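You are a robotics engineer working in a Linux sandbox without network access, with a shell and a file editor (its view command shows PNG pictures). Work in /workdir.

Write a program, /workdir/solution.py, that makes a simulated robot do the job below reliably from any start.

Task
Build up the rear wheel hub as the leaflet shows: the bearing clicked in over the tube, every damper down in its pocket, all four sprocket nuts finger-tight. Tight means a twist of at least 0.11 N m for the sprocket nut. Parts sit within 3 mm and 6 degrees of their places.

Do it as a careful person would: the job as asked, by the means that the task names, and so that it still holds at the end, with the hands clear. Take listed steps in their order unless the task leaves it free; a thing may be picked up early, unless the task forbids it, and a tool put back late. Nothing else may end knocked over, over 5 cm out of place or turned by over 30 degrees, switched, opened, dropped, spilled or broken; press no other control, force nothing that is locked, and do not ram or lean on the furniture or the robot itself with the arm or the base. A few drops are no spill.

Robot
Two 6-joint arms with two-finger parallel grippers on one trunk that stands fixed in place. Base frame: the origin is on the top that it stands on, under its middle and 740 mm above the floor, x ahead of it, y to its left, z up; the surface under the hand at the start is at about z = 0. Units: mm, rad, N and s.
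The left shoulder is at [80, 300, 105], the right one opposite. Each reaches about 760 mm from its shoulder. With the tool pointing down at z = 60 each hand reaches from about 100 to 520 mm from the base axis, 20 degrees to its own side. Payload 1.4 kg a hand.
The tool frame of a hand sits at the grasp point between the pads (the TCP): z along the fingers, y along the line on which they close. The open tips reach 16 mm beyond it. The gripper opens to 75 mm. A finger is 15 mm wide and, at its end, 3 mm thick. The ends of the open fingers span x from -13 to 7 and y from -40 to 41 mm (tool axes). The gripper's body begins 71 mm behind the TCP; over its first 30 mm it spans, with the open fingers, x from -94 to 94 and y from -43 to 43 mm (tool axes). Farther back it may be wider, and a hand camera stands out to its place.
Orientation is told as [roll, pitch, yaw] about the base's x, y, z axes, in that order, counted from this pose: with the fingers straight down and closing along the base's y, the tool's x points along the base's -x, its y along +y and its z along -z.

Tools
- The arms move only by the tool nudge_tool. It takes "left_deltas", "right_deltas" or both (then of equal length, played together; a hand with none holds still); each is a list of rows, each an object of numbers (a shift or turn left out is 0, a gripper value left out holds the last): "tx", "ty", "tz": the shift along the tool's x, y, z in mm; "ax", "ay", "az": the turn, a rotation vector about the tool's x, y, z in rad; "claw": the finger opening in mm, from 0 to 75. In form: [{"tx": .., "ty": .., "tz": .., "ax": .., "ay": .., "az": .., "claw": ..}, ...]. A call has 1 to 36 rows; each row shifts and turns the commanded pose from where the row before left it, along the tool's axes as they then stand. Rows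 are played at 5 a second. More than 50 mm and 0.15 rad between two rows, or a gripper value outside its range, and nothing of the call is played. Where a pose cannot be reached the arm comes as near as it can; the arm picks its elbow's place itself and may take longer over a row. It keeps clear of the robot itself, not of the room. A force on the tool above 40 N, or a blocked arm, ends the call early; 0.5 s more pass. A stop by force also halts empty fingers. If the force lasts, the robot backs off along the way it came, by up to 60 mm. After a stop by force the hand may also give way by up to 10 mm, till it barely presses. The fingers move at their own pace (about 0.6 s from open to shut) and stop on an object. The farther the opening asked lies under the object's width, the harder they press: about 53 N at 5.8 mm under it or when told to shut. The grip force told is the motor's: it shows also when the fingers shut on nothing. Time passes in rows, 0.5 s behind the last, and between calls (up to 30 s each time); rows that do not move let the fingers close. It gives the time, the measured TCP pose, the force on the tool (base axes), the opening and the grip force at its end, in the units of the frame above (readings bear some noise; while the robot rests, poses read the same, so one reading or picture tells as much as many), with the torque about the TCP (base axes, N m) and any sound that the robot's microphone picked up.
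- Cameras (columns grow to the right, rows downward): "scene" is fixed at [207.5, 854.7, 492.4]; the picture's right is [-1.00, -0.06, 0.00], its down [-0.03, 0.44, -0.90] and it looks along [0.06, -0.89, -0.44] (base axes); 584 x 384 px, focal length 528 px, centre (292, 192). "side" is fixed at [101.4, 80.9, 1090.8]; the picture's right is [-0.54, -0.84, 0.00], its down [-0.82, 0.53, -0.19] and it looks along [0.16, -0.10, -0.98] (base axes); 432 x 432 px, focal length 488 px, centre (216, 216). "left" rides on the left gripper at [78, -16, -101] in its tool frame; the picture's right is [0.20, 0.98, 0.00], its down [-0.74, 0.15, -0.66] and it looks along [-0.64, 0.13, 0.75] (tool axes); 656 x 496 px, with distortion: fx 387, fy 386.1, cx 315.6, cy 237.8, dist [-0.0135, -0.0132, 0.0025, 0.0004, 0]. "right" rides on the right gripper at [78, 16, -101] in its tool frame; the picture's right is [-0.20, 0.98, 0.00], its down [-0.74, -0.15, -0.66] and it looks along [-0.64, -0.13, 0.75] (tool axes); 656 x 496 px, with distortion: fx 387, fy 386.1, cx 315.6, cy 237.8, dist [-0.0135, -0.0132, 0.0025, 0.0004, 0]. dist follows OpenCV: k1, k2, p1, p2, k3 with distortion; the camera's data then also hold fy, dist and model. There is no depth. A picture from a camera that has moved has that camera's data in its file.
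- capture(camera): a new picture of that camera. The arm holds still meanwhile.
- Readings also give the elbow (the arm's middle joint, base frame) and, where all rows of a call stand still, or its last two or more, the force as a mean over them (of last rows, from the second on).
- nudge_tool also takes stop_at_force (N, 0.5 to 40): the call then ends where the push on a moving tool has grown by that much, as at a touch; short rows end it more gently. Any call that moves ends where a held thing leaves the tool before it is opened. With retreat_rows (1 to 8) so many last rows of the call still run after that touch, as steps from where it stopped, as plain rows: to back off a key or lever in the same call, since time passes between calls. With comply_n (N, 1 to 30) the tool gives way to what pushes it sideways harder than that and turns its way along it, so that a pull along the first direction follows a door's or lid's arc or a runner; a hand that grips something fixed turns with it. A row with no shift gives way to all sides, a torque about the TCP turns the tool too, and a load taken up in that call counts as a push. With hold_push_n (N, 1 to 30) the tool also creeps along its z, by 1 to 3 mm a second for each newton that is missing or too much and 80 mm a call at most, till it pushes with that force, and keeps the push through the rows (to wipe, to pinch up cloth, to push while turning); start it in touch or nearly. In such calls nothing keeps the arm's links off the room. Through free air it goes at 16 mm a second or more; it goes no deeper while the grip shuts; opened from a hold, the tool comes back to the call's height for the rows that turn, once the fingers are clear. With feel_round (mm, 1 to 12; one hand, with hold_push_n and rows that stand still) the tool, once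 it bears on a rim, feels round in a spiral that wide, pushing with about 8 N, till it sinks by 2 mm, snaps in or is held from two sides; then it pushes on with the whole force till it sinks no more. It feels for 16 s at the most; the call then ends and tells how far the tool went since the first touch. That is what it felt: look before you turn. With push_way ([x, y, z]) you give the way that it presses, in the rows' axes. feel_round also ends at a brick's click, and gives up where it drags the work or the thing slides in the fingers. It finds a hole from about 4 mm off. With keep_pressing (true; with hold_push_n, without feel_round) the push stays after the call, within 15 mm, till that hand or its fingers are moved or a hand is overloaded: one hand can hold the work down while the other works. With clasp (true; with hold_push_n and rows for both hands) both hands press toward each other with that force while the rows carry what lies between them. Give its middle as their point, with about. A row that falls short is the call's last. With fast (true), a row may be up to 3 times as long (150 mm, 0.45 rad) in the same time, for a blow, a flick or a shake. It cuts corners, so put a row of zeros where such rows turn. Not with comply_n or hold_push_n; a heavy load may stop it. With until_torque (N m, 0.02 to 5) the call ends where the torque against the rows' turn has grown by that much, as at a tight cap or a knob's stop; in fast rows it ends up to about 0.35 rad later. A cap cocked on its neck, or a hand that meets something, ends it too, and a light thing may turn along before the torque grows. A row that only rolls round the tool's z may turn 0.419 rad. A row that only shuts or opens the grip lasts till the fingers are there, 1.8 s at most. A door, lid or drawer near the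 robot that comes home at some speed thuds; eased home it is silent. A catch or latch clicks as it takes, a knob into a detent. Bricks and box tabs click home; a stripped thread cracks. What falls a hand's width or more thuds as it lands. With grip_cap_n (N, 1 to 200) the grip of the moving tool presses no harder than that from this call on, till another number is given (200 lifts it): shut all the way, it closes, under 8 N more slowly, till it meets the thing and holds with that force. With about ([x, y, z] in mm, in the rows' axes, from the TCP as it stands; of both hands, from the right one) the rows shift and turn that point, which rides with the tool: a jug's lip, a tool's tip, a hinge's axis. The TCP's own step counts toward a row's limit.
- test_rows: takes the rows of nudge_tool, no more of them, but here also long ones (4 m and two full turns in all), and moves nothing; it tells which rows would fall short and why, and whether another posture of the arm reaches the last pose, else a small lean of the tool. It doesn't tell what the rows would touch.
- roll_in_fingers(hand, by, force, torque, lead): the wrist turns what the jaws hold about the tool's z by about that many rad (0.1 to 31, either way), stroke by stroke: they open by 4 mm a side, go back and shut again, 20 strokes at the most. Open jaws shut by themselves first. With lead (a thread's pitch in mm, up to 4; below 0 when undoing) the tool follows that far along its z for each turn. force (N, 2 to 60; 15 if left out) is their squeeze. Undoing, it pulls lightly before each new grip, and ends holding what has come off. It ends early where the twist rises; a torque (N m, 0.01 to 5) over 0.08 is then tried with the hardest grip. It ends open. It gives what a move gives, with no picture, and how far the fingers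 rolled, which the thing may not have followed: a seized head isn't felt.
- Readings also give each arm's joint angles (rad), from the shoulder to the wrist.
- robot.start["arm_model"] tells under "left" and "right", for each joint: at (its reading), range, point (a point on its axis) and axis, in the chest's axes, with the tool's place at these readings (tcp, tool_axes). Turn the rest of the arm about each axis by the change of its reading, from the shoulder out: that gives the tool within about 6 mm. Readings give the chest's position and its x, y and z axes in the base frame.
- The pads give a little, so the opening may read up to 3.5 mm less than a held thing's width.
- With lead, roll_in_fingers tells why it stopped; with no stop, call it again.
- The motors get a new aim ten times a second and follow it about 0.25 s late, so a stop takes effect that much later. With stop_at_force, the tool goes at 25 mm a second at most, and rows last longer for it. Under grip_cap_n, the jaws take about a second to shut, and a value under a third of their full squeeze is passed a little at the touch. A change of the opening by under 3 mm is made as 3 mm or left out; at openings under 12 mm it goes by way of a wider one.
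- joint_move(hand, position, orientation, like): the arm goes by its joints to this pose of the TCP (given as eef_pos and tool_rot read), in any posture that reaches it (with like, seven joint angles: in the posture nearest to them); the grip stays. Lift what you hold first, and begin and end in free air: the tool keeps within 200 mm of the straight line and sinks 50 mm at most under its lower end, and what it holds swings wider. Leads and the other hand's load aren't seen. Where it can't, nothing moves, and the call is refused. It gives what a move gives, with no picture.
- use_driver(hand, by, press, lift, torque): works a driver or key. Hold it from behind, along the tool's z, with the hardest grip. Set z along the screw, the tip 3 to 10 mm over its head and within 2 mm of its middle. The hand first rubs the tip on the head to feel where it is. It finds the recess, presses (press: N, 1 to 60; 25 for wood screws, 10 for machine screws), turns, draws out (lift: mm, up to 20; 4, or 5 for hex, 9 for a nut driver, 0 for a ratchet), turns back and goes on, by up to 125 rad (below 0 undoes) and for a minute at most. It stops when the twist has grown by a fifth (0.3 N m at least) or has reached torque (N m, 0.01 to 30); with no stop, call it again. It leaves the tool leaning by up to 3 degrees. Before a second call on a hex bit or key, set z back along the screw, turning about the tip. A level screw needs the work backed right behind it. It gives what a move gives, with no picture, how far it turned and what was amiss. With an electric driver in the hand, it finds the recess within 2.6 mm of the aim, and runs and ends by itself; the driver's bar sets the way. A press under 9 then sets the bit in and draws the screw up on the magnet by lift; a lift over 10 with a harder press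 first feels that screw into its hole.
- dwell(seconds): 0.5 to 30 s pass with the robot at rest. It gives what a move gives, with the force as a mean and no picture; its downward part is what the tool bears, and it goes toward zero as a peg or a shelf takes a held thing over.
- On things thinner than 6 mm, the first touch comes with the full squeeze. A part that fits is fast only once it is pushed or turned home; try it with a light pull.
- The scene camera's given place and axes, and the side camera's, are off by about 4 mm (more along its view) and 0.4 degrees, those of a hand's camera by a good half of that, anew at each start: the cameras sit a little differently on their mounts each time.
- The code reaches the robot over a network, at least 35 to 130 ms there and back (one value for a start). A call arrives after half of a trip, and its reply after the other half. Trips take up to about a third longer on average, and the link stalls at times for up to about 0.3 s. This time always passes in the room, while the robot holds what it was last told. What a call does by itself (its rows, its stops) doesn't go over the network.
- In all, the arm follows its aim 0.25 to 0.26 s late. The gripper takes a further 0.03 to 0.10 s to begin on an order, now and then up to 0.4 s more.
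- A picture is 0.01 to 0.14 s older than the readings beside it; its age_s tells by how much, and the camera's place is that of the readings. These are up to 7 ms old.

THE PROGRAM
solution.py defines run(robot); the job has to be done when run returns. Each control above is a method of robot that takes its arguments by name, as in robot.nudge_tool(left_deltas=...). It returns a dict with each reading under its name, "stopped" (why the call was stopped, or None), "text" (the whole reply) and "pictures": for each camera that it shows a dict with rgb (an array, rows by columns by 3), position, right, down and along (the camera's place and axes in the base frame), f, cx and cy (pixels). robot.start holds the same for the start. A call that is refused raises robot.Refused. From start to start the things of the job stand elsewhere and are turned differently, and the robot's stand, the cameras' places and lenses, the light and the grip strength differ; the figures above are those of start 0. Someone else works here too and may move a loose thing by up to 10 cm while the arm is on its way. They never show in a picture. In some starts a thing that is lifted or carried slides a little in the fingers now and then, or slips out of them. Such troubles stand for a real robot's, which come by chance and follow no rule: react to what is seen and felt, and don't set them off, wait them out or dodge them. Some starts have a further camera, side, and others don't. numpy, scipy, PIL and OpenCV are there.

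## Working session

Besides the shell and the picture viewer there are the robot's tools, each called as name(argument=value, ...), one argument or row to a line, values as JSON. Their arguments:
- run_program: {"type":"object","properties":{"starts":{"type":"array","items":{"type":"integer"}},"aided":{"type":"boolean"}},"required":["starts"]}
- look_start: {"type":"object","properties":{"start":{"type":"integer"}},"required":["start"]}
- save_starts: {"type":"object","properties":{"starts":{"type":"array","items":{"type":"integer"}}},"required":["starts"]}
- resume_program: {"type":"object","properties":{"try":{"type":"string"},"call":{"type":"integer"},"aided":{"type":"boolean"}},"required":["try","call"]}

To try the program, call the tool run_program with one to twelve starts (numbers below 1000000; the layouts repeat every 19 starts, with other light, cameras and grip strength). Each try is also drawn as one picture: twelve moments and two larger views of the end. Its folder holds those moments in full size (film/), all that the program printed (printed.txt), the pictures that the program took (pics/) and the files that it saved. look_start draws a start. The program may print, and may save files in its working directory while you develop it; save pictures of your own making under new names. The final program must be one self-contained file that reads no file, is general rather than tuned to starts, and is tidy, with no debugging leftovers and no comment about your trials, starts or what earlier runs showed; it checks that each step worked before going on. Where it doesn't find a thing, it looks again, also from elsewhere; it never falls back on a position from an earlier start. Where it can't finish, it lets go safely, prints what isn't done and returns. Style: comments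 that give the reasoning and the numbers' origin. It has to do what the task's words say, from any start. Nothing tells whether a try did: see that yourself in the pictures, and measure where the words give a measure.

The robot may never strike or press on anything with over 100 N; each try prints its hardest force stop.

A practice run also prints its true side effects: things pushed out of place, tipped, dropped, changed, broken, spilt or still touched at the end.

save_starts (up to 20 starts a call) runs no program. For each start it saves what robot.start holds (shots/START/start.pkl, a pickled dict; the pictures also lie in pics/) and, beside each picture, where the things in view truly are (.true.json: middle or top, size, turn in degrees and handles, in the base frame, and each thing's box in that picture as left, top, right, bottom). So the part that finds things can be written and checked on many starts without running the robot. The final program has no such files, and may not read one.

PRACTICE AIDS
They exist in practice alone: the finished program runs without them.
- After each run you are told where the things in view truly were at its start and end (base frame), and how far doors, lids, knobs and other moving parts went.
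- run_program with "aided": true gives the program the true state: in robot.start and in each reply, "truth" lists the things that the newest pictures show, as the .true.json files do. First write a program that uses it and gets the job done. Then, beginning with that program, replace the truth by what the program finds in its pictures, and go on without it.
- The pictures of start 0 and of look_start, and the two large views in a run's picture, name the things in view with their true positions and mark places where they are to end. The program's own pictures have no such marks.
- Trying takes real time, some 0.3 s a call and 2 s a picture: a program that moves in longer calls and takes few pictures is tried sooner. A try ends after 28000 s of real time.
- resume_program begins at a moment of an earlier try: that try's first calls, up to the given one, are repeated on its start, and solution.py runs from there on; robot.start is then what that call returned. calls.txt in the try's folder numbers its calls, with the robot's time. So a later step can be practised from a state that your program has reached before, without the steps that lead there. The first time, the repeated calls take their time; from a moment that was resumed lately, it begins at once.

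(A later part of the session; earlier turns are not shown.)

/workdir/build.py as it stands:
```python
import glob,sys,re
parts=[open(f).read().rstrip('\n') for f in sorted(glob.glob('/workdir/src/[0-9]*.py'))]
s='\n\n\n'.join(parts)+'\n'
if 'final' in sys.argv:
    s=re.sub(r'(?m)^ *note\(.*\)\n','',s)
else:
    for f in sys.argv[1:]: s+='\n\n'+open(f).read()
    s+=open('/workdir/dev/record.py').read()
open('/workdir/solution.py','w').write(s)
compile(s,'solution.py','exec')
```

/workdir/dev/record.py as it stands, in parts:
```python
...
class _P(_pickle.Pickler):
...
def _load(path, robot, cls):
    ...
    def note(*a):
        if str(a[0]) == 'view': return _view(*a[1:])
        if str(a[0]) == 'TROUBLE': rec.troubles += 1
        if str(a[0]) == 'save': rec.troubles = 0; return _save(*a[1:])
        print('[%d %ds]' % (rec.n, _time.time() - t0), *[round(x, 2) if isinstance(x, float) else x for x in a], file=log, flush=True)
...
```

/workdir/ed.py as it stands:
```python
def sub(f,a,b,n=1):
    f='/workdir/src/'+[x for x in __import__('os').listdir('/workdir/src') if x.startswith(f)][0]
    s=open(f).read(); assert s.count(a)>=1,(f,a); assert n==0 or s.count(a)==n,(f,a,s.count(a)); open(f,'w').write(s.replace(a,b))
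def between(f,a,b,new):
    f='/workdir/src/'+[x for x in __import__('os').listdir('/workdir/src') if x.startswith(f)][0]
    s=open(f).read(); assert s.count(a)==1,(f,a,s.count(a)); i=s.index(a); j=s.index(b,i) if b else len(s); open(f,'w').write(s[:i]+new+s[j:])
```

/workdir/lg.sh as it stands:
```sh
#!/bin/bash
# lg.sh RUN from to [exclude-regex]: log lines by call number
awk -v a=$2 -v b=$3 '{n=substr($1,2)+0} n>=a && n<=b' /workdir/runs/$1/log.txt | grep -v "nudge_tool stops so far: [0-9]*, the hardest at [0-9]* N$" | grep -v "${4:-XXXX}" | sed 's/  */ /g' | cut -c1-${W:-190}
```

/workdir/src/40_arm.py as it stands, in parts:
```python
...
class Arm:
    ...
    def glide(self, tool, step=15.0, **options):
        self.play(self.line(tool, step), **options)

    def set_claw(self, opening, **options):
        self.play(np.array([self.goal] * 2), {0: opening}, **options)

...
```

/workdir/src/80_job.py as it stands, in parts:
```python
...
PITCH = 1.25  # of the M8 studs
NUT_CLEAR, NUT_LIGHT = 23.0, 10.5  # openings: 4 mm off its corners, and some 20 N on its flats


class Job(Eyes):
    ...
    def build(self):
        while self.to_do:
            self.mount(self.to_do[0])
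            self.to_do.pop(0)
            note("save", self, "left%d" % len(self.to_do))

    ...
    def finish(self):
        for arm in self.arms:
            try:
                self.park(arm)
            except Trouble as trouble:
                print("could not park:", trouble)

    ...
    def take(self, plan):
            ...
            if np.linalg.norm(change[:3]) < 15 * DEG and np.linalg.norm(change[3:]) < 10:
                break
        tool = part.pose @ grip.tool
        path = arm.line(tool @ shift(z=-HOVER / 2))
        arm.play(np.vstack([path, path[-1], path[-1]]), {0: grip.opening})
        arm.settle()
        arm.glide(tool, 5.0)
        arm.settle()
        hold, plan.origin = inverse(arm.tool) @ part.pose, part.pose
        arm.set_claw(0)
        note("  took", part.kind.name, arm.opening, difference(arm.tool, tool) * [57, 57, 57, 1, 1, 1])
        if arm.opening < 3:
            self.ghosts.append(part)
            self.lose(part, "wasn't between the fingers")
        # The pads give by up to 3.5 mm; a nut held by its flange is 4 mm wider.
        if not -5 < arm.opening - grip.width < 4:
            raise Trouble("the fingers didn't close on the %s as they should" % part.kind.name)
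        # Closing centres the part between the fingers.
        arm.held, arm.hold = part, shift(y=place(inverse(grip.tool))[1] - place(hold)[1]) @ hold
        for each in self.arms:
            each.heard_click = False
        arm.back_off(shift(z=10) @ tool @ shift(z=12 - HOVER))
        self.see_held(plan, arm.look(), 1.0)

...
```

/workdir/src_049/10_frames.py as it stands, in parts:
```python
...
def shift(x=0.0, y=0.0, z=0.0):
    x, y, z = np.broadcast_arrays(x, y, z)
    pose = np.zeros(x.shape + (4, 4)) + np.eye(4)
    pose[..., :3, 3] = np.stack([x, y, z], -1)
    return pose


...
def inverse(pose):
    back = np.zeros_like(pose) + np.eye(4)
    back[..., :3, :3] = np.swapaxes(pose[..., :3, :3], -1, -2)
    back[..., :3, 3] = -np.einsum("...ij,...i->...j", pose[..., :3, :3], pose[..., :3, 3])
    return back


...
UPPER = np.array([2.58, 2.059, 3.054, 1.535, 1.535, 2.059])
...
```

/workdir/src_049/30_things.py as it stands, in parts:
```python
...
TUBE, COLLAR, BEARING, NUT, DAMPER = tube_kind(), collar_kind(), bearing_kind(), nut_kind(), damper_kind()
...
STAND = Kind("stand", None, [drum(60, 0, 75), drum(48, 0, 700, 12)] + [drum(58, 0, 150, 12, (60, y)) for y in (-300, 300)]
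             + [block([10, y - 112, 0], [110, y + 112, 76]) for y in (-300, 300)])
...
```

```bash
cd /workdir && cat > e5.py <<'E'
from ed import *
sub('80','''        hold, plan.origin = inverse(arm.tool) @ part.pose, part.pose
        arm.set_claw(0)
''','''        hold, plan.origin = inverse(arm.tool) @ part.pose, part.pose
        arm.set_claw(0)
        if part.kind is NUT and plan.seats and arm.opening > NUT_FLATS:
            # The tips have caught its flange, by which it tips easily.
            note("  flange", arm.opening)
            arm.set_claw(grip.opening)
            arm.glide(shift(z=2) @ tool)
            hold = inverse(arm.tool) @ part.pose
            arm.set_claw(0)
''')
sub('80','''NUT_CLEAR, NUT_LIGHT = 23.0, 10.5  # openings: 4 mm off its corners, and some 20 N on its flats
''','''NUT_CLEAR, NUT_LIGHT = 23.0, 10.5  # openings: 4 mm off its corners, and some 20 N on its flats
NUT_FLATS = 14.6  # the opening reads about 13.8 mm on a nut's flats, and 15.5 on its flange
''')
E
python3 e5.py && cat > dev/x2.py <<'E'
def run(robot):
    job = _load('/workdir/runs/049_start252/left4.ck', robot, Job)
    for t in job.room.things:
        if t.kind.name == 'stand': t.kind = STAND
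    for a in job.arms: a.wrist_stop = UPPER[3]; a.torque = np.zeros(3)
    job.to_do = job.to_do[:1]
    job.build()
    job.finish()
E
cat dev/record.py | head -90; python3 build.py dev/x2.py; sed -n '402,408p' runs/049_start252/calls.txt; W=120 ./lg.sh 049_start252 401 408
```

```text
# ---- development only: records every call and reply
import pickle as _pickle, sys as _sys, time as _time, traceback as _traceback, io as _io, os as _os
_run = run
_view_init = View.__init__
def _keep_picture(s, picture, *a):
    s.picture, s.rgb = picture, picture['rgb']; _view_init(s, picture, *a)
View.__init__ = _keep_picture
class _Recorder:
    def __init__(s, robot):
        s.robot, s.Refused, s.start = robot, robot.Refused, robot.start
        s.file = open('calls.pkl', 'wb'); s.n = 0; s.t0, s.troubles = _time.time(), 0; s.dump('start', {}, robot.start)
    def dump(s, name, kw, r):
        if isinstance(r, dict) and r.get('pictures'):
            r = dict(r, pictures={k: dict(p, rgb=cv2.imencode('.png', p['rgb'])[1]) for k, p in r['pictures'].items() if k in ('left', 'right')})
        _pickle.dump((name, kw, r), s.file); s.file.flush()
    def __getattr__(s, name):
        def call(**kw):
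            if _time.time() - s.t0 > 5400 or s.n > 1400 or s.troubles > 14: raise RuntimeError('watchdog')
            s.n += 1
            try: r = getattr(s.robot, name)(**kw)
            except s.Refused as e:
                s.dump(name, kw, 'REFUSED ' + str(e)); raise
            s.dump(name, kw, r)
            extra = [l for l in r['text'].split('\n') if l and not l.startswith(('left_', 'right_', 'chest', 'time_s', 'every row', 'left joints', 'right joints', 'stops so far'))]
            if extra and name not in ('capture',): note('    >', name, ' / '.join(extra)[:400])
            return r
        return call
class _P(_pickle.Pickler):
    def persistent_id(s, o):
        if isinstance(o, Kind): return ('kind', o.name)
        if isinstance(o, Seat): return ('seat', [k.name for k, v in SEATS.items() if v is o][0])
        if type(o).__name__ in ('_Recorder', 'Replay'): return ('robot', 0)
        if isinstance(o, type) and globals().get(o.__name__) is o and o.__module__ == Kind.__module__: return ('class', o.__name__)
        if isinstance(o, HandView):
            return ('view', o.arm.name, o.joints, o.finger_solids, dict(o.picture, rgb=cv2.imencode('.png', o.picture['rgb'])[1].tobytes()), id(o))
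def _save(job, name):
    with open(name + '.ck', 'wb') as f: _P(f).dump((_rec.n, job.__dict__))
    note('checkpoint', name)
def _load(path, robot, cls):
    views = {}
    class U(_pickle.Unpickler):
        def persistent_load(s, p):
            if p[0] == 'kind': return globals()[p[1].upper()]
            if p[0] == 'robot': return robot
            if p[0] == 'seat': return SEATS[globals()[p[1].upper()]]
            if p[0] == 'class': return globals()[p[1]]
            if p[5] not in views:
                v = HandView.__new__(HandView); pic = dict(p[4], rgb=cv2.imdecode(np.frombuffer(p[4]['rgb'], np.uint8), 1))
                View.__init__(v, pic, None); v.arm, v.joints, v.finger_solids, v.picture = p[1], p[2], p[3], pic; views[p[5]] = v
            return views[p[5]]
    n, d = U(open(path, 'rb')).load(); job = cls.__new__(cls); job.__dict__.update(d)
    if robot is not None: robot.n = n
    for a in job.arms: a.__dict__.setdefault('bias', np.zeros(3))
    job.planner.__dict__.setdefault('daring', 0.0)
    for v in views.values():
        v.arm = [a for a in job.arms if a.name == v.arm][0]; v.arm.__dict__.setdefault('casts', [colour_cast(v.picture)] * 3); v.behind([])
    return job
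_shots = {}
def _view(view, *things):
    sc = 2; key = _rec.n
    im = _shots.get(key)
    if im is None: _shots.clear(); im = _shots[key] = cv2.resize(view.rgb[:, :, ::-1], None, fx=sc, fy=sc, interpolation=cv2.INTER_CUBIC)
    for thing in things:
        E = carried(thing.pose, view.edges_of(thing.kind.shape, thing.pose))
        for u in (view.pixels(E[:, :3]) + .5) * sc - .5 if len(E) else []:
            cv2.circle(im, (int(u[0] * 16), int(u[1] * 16)), 14, (0, 0, 255) if thing.kind in RESTS else (0, 255, 0), -1, cv2.LINE_AA, 4)
    cv2.imwrite('o%04d.jpg' % key, im[:780][::-1, ::-1], [cv2.IMWRITE_JPEG_QUALITY, 80])
def run(robot):
    global note, _rec
    _rec = rec = _Recorder(robot); log = open('log.txt', 'w'); t0 = _time.time()
    np.set_printoptions(suppress=True, linewidth=250, precision=2, legacy='1.25')
    def note(*a):
        if str(a[0]) == 'view': return _view(*a[1:])
        if str(a[0]) == 'TROUBLE': rec.troubles += 1
        if str(a[0]) == 'save': rec.troubles = 0; return _save(*a[1:])
        print('[%d %ds]' % (rec.n, _time.time() - t0), *[round(x, 2) if isinstance(x, float) else x for x in a], file=log, flush=True)
    try: _run(rec)
    except Exception:
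        note(_traceback.format_exc()); print(_traceback.format_exc()[-120:])
    note('end')
402 538.7 s nudge_tool
403 538.8 s test_rows
404 540.0 s nudge_tool
405 541.2 s nudge_tool
406 541.9 s test_rows
407 544.7 s nudge_tool
408 544.8 s test_rows
[401 1882s] base wheel 0.7 117 [ 0.14 -0.05 -2.13 0.41 -1.28 0.75]
[401 1883s] nut depth 12.6 guess 11.2 0.71 0.8 12.4 0.36
[405 1894s] checkpoint left4
[405 1894s] PLAN nut [ 481. -337. 18.] 0 right lean 0 cost 2.99 True [ 32. -32. 48.]
```

resume_program(
  try="049_start252",
  call=405,
)

```text
start 252: the program ran to its end; ended at 658 s after 70 calls; force stops 0; side effects: none; picture: runs/050_start252/film.png
truly, at the start (base frame, mm): long distance tube middle [178.0, -86.0, 22.0], turned -45.0 degrees; black rubber damper middle [463.0, 129.0, 22.0], turned -34.0 degrees; black rubber damper middle [495.0, -188.0, 17.0], turned -6.0 degrees; black rubber damper middle [283.0, -247.0, 22.0], turned 160.0 degrees; black rubber damper middle [375.0, -375.0, 17.0], turned 112.0 degrees; sprocket carrier middle [280.0, 170.0, 33.0], turned -90.0 degrees; gold sprocket middle [392.0, 282.0, 29.0], turned -90.0 degrees; short black axle collar middle [152.0, -260.0, 12.0], turned -69.0 degrees; orange wheel bearing middle [119.0, -36.0, 6.0], turned -120.0 degrees; sprocket nut middle [293.0, -93.0, 19.0], turned 42.0 degrees; sprocket nut middle [460.0, 50.0, 19.0], turned -12.0 degrees; sprocket nut middle [153.0, 16.0, 7.0], turned -100.0 degrees; sprocket nut middle [484.0, -334.0, 19.0], turned -142.0 degrees; orange shop t-shirt middle [408.0, 583.0, 44.0], its own corners (two of the hem, then the upper outer ends) [[400.0, 677.0, 3.0], [426.0, 573.0, 2.0], [279.0, 664.0, 12.0], [467.0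, 652.0, 1.0]], the middle of its top edge [376.0, 473.0, 5.0], 12% lying open; rear wheel hub middle [315.0, 10.0, 49.0], turned -90.0 degrees; hub parts board middle [350.0, 10.0, 13.0], turned -90.0 degrees
truly, at the end (base frame, mm): long distance tube middle [315.0, 10.0, 48.0], turned -45.0 degrees; black rubber damper middle [317.0, 49.0, 72.0], turned 89.0 degrees; black rubber damper middle [355.0, 10.0, 72.0], turned -1.0 degrees; black rubber damper middle [276.0, 11.0, 72.0], turned 179.0 degrees; black rubber damper middle [316.0, -29.0, 72.0], turned -90.0 degrees; sprocket carrier middle [317.0, 11.0, 89.0], turned 179.0 degrees; gold sprocket middle [317.0, 11.0, 94.0], turned -91.0 degrees; short black axle collar middle [152.0, -260.0, 12.0], turned -69.0 degrees; orange wheel bearing middle [316.0, 10.0, 76.0], turned 177.0 degrees; sprocket nut middle [293.0, -93.0, 19.0], turned 42.0 degrees; sprocket nut middle [460.0, 50.0, 19.0], turned -12.0 degrees; sprocket nut middle [286.0, 43.0, 103.0], turned 39.0 degrees; sprocket nut middle [284.0, -20.0, 103.0], turned -94.0 degrees; orange shop t-shirt middle [408.0, 583.0, 44.0], its own corners (two of the hem, then the upper outer ends) [[400.0, 677.0, 3.0], [426.0, 573.0, 2.0], [279.0, 664.0, 12.0], [467.0, 652.0, 1.0]], the middle of its top edge [376.0, 473.0, 5.0], 12% lying open; rear wheel hub middle [316.0, 10.0, 49.0], turned -90.0 degrees; hub parts board middle [350.0, 10.0, 13.0], turned -90.0 degrees
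```

```bash
cd /workdir; W=140 ./lg.sh 050_start252 405 445 "test_rows\|base " | head -24; cat src/10_frames.py | sed -n 1,58p
```

```text
[405 0s] PLAN nut [ 481. -337. 18.] 0 right lean 0 cost 2.99 True [ 32. -32. 48.]
[410 13s] board 0.9 35 [ 2.45 -2.21 -0. ]
[410 13s] see nut (71, 0.79, True, array([ 0.24, -0.15, 0.29, 0.47, 1.37, -0.85]), 'z', 11.15376524413763)
[414 21s] took nut 13.8 [ 0.08 0.34 0.02 -0.6 -0.73 -0.8 ]
[417 28s] wide 0.54 26 0.56 -> 0.56 26 0.56
[417 28s] held nut 0.54 26 0.56 [-0.34 0.46 -1.36 -2.2 -0.36 -0.18] 13.8
[417 28s] onward True 1.96 [ 32. -32. 48.] 0
[420 40s] held nut 0.62 40 0.65 [-0.18 -1.28 -1. -0.35 0.03 0.04] 13.8
[422 44s] held nut 0.73 49 0.7 [-0.06 0.18 -0.69 0.18 0.11 0.07] 13.8
[422 44s] trim [-2.1 0.75 0.04]
[424 53s] held nut 0.7 49 0.71 [-0.13 -0.57 -0.5 -0.21 0.01 0.05] 13.8
[424 54s] by ray -0.77
[424 54s] stands [ 0.19 0.36 0.91 1.54 -0.72 0. ] lag 5.87 [-1.1, 1.2, 15.7]
[426 66s] held nut 0.69 53 0.72 [-0.19 -0.5 -0.46 -0.16 0.09 0.09] 13.8
[426 66s] by ray -0.01
[426 66s] stands [-0.18 0.45 1.31 1.63 -1.58 0. ] lag 6.69 [-0.6, 1.6, 15.9]
[428 79s] held nut 0.61 52 0.72 [-0.17 0.11 -0.4 -0.07 0.09 0.08] 13.8
[428 80s] stands [-0.48 1.09 1.07 -0.37 -0.24 -4.64] lag 2.88 [0.9, 3.7, 10.5]
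[432 113s] pulled 0.23 lag -3.96
[435 123s] nut depth 5.21 guess 5.59 0.68 0.7 22.8 0.02
[437 146s] stroke 114 123 True 14.0 0.02
[438 148s] nut depth 6.12 guess 6.03 0.66 0.75 14.0 0.02
[440 173s] stroke 237 0 True 13.9 0.01
[441 175s] nut depth 6.97 guess 6.94 0.64 0.72 13.9 0.01
"""Builds up a rear wheel hub: tube, bearing, four dampers, carrier, sprocket, four nuts and collar.

The arms are soft and their readings are some degrees off, while the seats leave under a millimetre.
So all rests on the hand cameras, and on edge models of the things that are fitted to their pictures.

1. Both arms look over the table. The board and the big things calibrate them; then the small parts are found.
2. For each part in the leaflet's order, a planner picks the arm, the grip and the seat. A part that lies on
   its side, or that no arm can both take and seat, is first put down elsewhere.
3. A part is looked at before it is taken, in the fingers, and together with its seat. It is lowered, looked at
   and corrected until it enters, and then seen or felt to be home.
4. A nut is started on its stud, tried with a pull, run down in strokes and tightened.

A step that fails raises Trouble. The hands then get clear, seek what was lost, and go on.
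"""
import copy
from collections import Counter
from contextlib import suppress
from functools import lru_cache
from itertools import islice

import cv2
import numpy as np
from scipy.spatial import ConvexHull
from scipy.spatial.transform import Rotation

X, Y, Z = np.eye(3)
DEG = np.pi / 180


# ---------------------------------------------------------------- poses
# A pose is a 4 x 4 matrix in mm. All of these also take stacks of them.

def shift(x=0.0, y=0.0, z=0.0):
    x, y, z = np.broadcast_arrays(x, y, z)
    pose = np.zeros(x.shape + (4, 4)) + np.eye(4)
    pose[..., :3, 3] = np.stack([x, y, z], -1)
    return pose


def turn(axis, angle=1.0):
    """The turn by the rotation vector axis * angle."""
    vector = np.asarray(axis, float) * np.asarray(angle, float)[..., None]
    pose = np.zeros(vector.shape[:-1] + (4, 4)) + np.eye(4)
    pose[..., :3, :3] = Rotation.from_rotvec(vector.reshape(-1, 3)).as_matrix().reshape(vector.shape + (3,))
    return pose


def inverse(pose):
    back = np.zeros_like(pose) + np.eye(4)
    back[..., :3, :3] = np.swapaxes(pose[..., :3, :3], -1, -2)
    back[..., :3, 3] = -np.einsum("...ij,...i->...j", pose[..., :3, :3], pose[..., :3, 3])
    return back


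def apply(pose, points):
    points = np.asarray(points, float)
    if pose.ndim == 2:
        return points @ pose[:3, :3].T + pose[:3, 3]
```

```bash
cd /workdir && python3 build.py final && grep -n "note\b\|note(" solution.py; grep -n -i "trial\|start [0-9]\|earlier run\|debug\|practice\|truth\|open(\|pickle\|runs/\|TODO" solution.py; wc solution.py; grep -n "#" solution.py | sed 's/^\([0-9]*\):.*# */\1 /' | awk '$1<1500' | cut -c1-170
```

```text
  2706  18589 144745 solution.py
30 ---------------------------------------------------------------- poses
31 A pose is a 4 x 4 matrix in mm. All of these also take stacks of them.
109 ---------------------------------------------------------------- kinematics
110 Lengths and limits are those of robot.start["arm_model"]. Six angles serve both arms:
111 base yaw, shoulder, elbow, wrist pitch, wrist sway (0 = straight) and roll.
115 the elbow is kept from stretching out
166 ---------------------------------------------------------------- solids and edges
255 An edge is an array of samples: point (3), tangent (3), the way to its brighter side (3, or zeros), and the
256 contrast from which on it speaks for the thing. Bare ground gives about 0.2, a clear edge 0.8.
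303 those that tell its turn
321 ---------------------------------------------------------------- pictures
343 The square root evens out the contrast of edges in light and in shade.
387 The gripper's body fills the picture's lowest fifth.
401 Only a solid whose ball reaches into the cone of these sight lines can hide any.
426 a shiny bore is dark only while it stands upright
503 Cauchy weights. Neighbouring samples err alike, so each counts as good to 1 px only.
541 ---------------------------------------------------------------- the hand's form
542 In the tool frame, measured in pictures of the fingers. Each finger is a fin: its front edge (on the
543 camera's side) is straight, its back slants away toward -x.
575 They lie so close that the standing tube can't pass between them.
595 ---------------------------------------------------------------- the things
596 Sizes in mm, measured in hand camera pictures. Each origin lies in the middle of the underside, but a
597 damper's lies on the hub's axis, with its pocket along x.
724 that the sprocket waits on
725 In the board's frame: the wall on the right and a rag on the left, each with 15 mm to spare.
727 The robot's post and the feet of its arms, with 10 mm to spare: the calibration may shift the frame by that much.
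728 A foot's plate is thin, but the robot counts the room over it as its body, up to the first joint.
744 ---------------------------------------------------------------- the arms
745 The readings are some degrees and up to 20 mm off. An arm's errors are modelled as a shift and a turn of
746 its base, an offset in each joint, sag under the links' weight, and a shift and a turn of the camera.
747 All poses outside this class are true ones, in a frame in which the table is level at z = 0.
750 nudge_tool allows 50 mm and 0.15 rad in a row
774 the tool's pose in the camera's frame
777 a further shift that holds only where the hand now is
778 the thing in the fingers, and its pose in the tool's frame
780 joint angles that the robot wouldn't go to
781 the reading at which the wrist's pitch meets its stop
790 ---- the model
816 A stretched elbow stands for "out of reach", whatever its offset.
849 ---- moving
886 The wrist may meet its stop sooner than the model says. It then bears twice what friction does, or more.
953 Friction reads as up to 0.3 N m. More is a touch far behind the fingertips.
999 What the model leaves unexplained: about 0.1 degrees and 0.4 mm at the tool, times blur.
1031 Cauchy weights, so that a false sighting or a thing that was moved does no harm.
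1042 ---------------------------------------------------------------- the big things, and calibration by them
1046 the sprocket waits on pegs
1083 A true fit finds some 80 % of the outline, one that has the wrong edge of a finger about half.
1222 ---------------------------------------------------------------- finding the small parts
1224 How each kind can rest on a flat top: (turn from upright, yaws that look different in degrees).
1227 on its flange and its upper edge, rolled any way
1236 a hand that points down reaches 520 mm; beyond lie the leaflet's drawings and chipped paint
1237 mm; about a third of what a clear view gives
1257 Where the board's edge runs is known to 3 mm, and the guess may be turned a little.
1283 A soft slope, as of a shadow or a stain, is no edge.
1310 The bearing's seal takes a quarter to a half of its picture. Black is up to 0.88 as bright as the ground, steel from 0.7.
1328 The right edges show with a contrast of about 0.75, the wrong ones with 0.5.
1358 The calibration leaves the views up to a millimetre at odds.
1362 The score counts pixels; as millimetres of edge it can be held against the part's size.
1453 No part fills two fifths of a square of 100 mm; cloth and the table's edge do.
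1493 ---------------------------------------------------------------- parts that have dropped on a big thing
1495 about how high on each a dropped part comes to rest
```

```bash
cd /workdir && cat t31.py | head -50; head -30 lint.py; python3 lint.py
```

```text
# lenient replay of a recorded run from a checkpoint, synced by captures
from ds import *
import sys,lib
cv2.setNumThreads(1)
class Lenient(Replay):
    def __getattr__(s,name):
        def call(**kw):
            if name=='test_rows': return {'text':'every row is in reach'}
            while s.n+1<len(s.calls) and s.calls[s.n+1][0]=='test_rows': s.n+=1
            if name=='capture':
                while s.n+1<len(s.calls) and s.calls[s.n+1][0]!='capture': s.n+=1
                if s.n+1>=len(s.calls) or s.calls[s.n+1][1]!=kw: raise EndOfReplay(s.n)
                s.n+=1; return s.calls[s.n][2]
            if s.n+1>=len(s.calls): raise EndOfReplay(s.n)
            if s.calls[s.n+1][0]=='nudge_tool': s.n+=1; return s.calls[s.n][2]
            return dict(next(c[2] for c in s.calls[s.n::-1] if c[0]=='nudge_tool'),stopped=None,text='')
        return call
def job_at(name,ckname,R):
    job=lib._load(f'/workdir/runs/{name}/{ckname}.ck',R,Job); room=job.room
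    if not isinstance(room.mat,Thing):
        room.mat=Thing(MAT,shift(*place(room.mat)[:2])@turn(Z,yaw_of(room.board.pose))); room.things+=[room.mat,Thing(SURROUNDINGS,room.board.pose)]
    return job
if __name__=='__main__':
  name=sys.argv[1]; R=Lenient(name)
  def note(*a):
    if str(a[0])=='view': return
    if str(a[0])=='TROUBLE': print(R.n,*a); raise EndOfReplay(R.n)
    print(R.n,*[round(x,2) if isinstance(x,float) else x for x in a],flush=True)
  lib.note=note; np.set_printoptions(legacy='1.25',precision=1)
  for c in sys.argv[2:]:
    if not os.path.exists(f'/workdir/runs/{name}/{c}.ck'): continue
    job=job_at(name,c,R)
    try: job.mount(job.to_do[0])
    except EndOfReplay as e: print('END',e)
import ast,builtins,symtable,sys,re
src=open('/workdir/solution.py').read(); top=symtable.symtable(src,'s','exec')
G={s.get_name() for s in top.get_symbols() if s.is_assigned() or s.is_imported() or s.is_namespace()}|set(dir(builtins))|{'note','_rec'}
used=set()
def walk(t):
    for s in t.get_symbols():
        if s.is_referenced() and (s.is_global() or t is top):
            used.add(s.get_name())
            if s.get_name() not in G: print('undefined',s.get_name(),'in',t.get_name())
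        if t.get_type()=='function' and s.is_local() and not s.is_referenced() and not s.get_name().startswith(('_','.')) and not any(s.get_name() in [x.get_name() for x in c.get_symbols()] for c in t.get_children()): print('unused',s.get_name(),'in',t.get_name())
    for c in t.get_children(): walk(c)
walk(top)
print('unused globals',sorted(G-used-set(dir(builtins))))
tree=ast.parse(src); attrs={n.attr for n in ast.walk(tree) if isinstance(n,ast.Attribute) and isinstance(n.ctx,ast.Load)}
print('unused methods',[f.name for c in tree.body if isinstance(c,ast.ClassDef) for f in c.body if isinstance(f,ast.FunctionDef) and f.name not in attrs and not f.name.startswith('__')])
print('unread attrs',sorted({n.attr for n in ast.walk(tree) if isinstance(n,ast.Attribute) and isinstance(n.ctx,ast.Store)}-attrs))
defs={f.name for c in tree.body if isinstance(c,ast.ClassDef) for f in c.body if isinstance(f,ast.FunctionDef)}|{n.attr for n in ast.walk(tree) if isinstance(n,ast.Attribute) and isinstance(n.ctx,ast.Store)}
print('unknown',sorted({n.attr for n in ast.walk(tree) if isinstance(n,ast.Attribute) and isinstance(n.value,ast.Name) and n.value.id in('self','arm','plan','room','seat','grip','part','view','kind')}-defs))
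unused self in crossed
unused grown in crossed
unused spacing in outline
unused edges in fourfold
unused phase in fourfold
unused count in seen_from
unused self in slopes
unused eye in hide_behind
unused self in sample
unused thick in finger_slice
unused opening in finger_solids
unused side in hand_points
unused z in genexpr
unused rings in bearing_kind
unused radius in level
unused marks in filled
unused arms in solve
unused colours in round_centres
unused lift in fit_big
unused view in big_thing_in
unused outward in guesses_at
unused spread in likeliest
unused ring in clear_views
unused outward in polished
unused darkness in odd_spots
unused crowded in odd_spots
unused rough in fallen_on
unused these in besides
unused kinds in loose
unused height in damper_grips
unused overlap in damper_grips
unused leans in damper_grips
unused point in fingertips_on
unused opening in fingertips_on
unused filled in seating
unused upright in putting
unused turned in raising
unused grips in raising
unused levels in seek
unused reach in fitted
unused reach in fit_base
unused middle in see_seated
unused guess in nut_depth
unused self in let_go
unused self in peck
unused self in turn_held
unused self in withdraw
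unused globals ['NUT_ON_SIDE', '_rec', 'note', 'run']
unused methods []
unread attrs []
unknown []
```

```bash
cd /workdir && grep -n "NUT_ON_SIDE" solution.py | cut -c1-140; python3 build.py && sed -i "s/^    return job$/    for a in job.arms: a.__dict__.setdefault('wrist_stop',UPPER[3]); a.__dict__.setdefault('torque',np.zeros(3))\n    return job/" t31.py && (timeout 60 python3 t31.py 049_start252 left4 2>&1 | cut -c1-130 | tail -8 & timeout 100 python3 t31.py 049_start264 left4 2>&1 | grep -v "base \|held " | cut -c1-130 | tail -22; wait)
```

```text
1227:NUT_ON_SIDE = turn(Y, 100 * DEG)  # on its flange and its upper edge, rolled any way
1233:    + [(NUT_ON_SIDE @ turn(Z, roll * DEG), ALL_ROUND) for roll in (0, 20, 40)],
417   held nut 0.24 3 0.43 [  0.7 -13.9   1.9 -23.6   2.2  -4.3] 15.5
417   onward False inf [ 250. -160.   18.] 0
422 PLAN nut [ 250. -160.   18.] 0 right lean -4 cost 3.15 True [ 32. -32.  48.]
423   board 0.98 25 [-0.2  0.1  0. ]
423    other (-21, 0.15) (-9, 0.22, 100)
423   see nut (-21, 0.15, True, array([  0. ,   0. , -19.9,  -4.4,  -2.3,   0. ]), 'z', 12.0)
423 TROUBLE the nut isn't where it was
END 423
597 PLAN nut [ 467. -115.   18.] 0 right lean -12 cost 6.25 True [32. 32. 48.]
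600   board 0.56 16 [-0.4 -0.5 -0. ]
600   see nut (63, 0.73, True, array([ 0.1,  0.1, -1.3, -0.9,  3.6,  1. ]), 'z', 12.462065353806587)
607   flange 15.8
609   took nut 15.8 [ 0.3  0.2 -0.5 -4.1 -3.  37.3]
610   wide 0.24 -21 0.29 -> 0.38 10 0.48
610   onward False inf [150.   0.   6.] 0
612 PLAN nut [150.   0.   6.] 0 left lean 0 cost 2.54 True [-32. -32.  48.]
END 612
```

```bash
cd /workdir && python3 build.py final && cp -r src src_051 && cp solution.py final_051.py && tail -14 solution.py && md5sum solution.py
```

```text
            if along > 6 * DEG:
                break
        return False


def run(robot):
    job = Job(robot)
    try:
        job.survey(ORDER)
        job.build()
    except Exception as trouble:  # whatever stops the job, the hands are to end empty and clear
        print("stopped: %s. Not done: %s." % (trouble, ", ".join(kind.name for kind in job.to_do)))
        job.give_up()
    job.finish()
1186282b8e5499cb1fd8ebb216dcbf1b  solution.py
```

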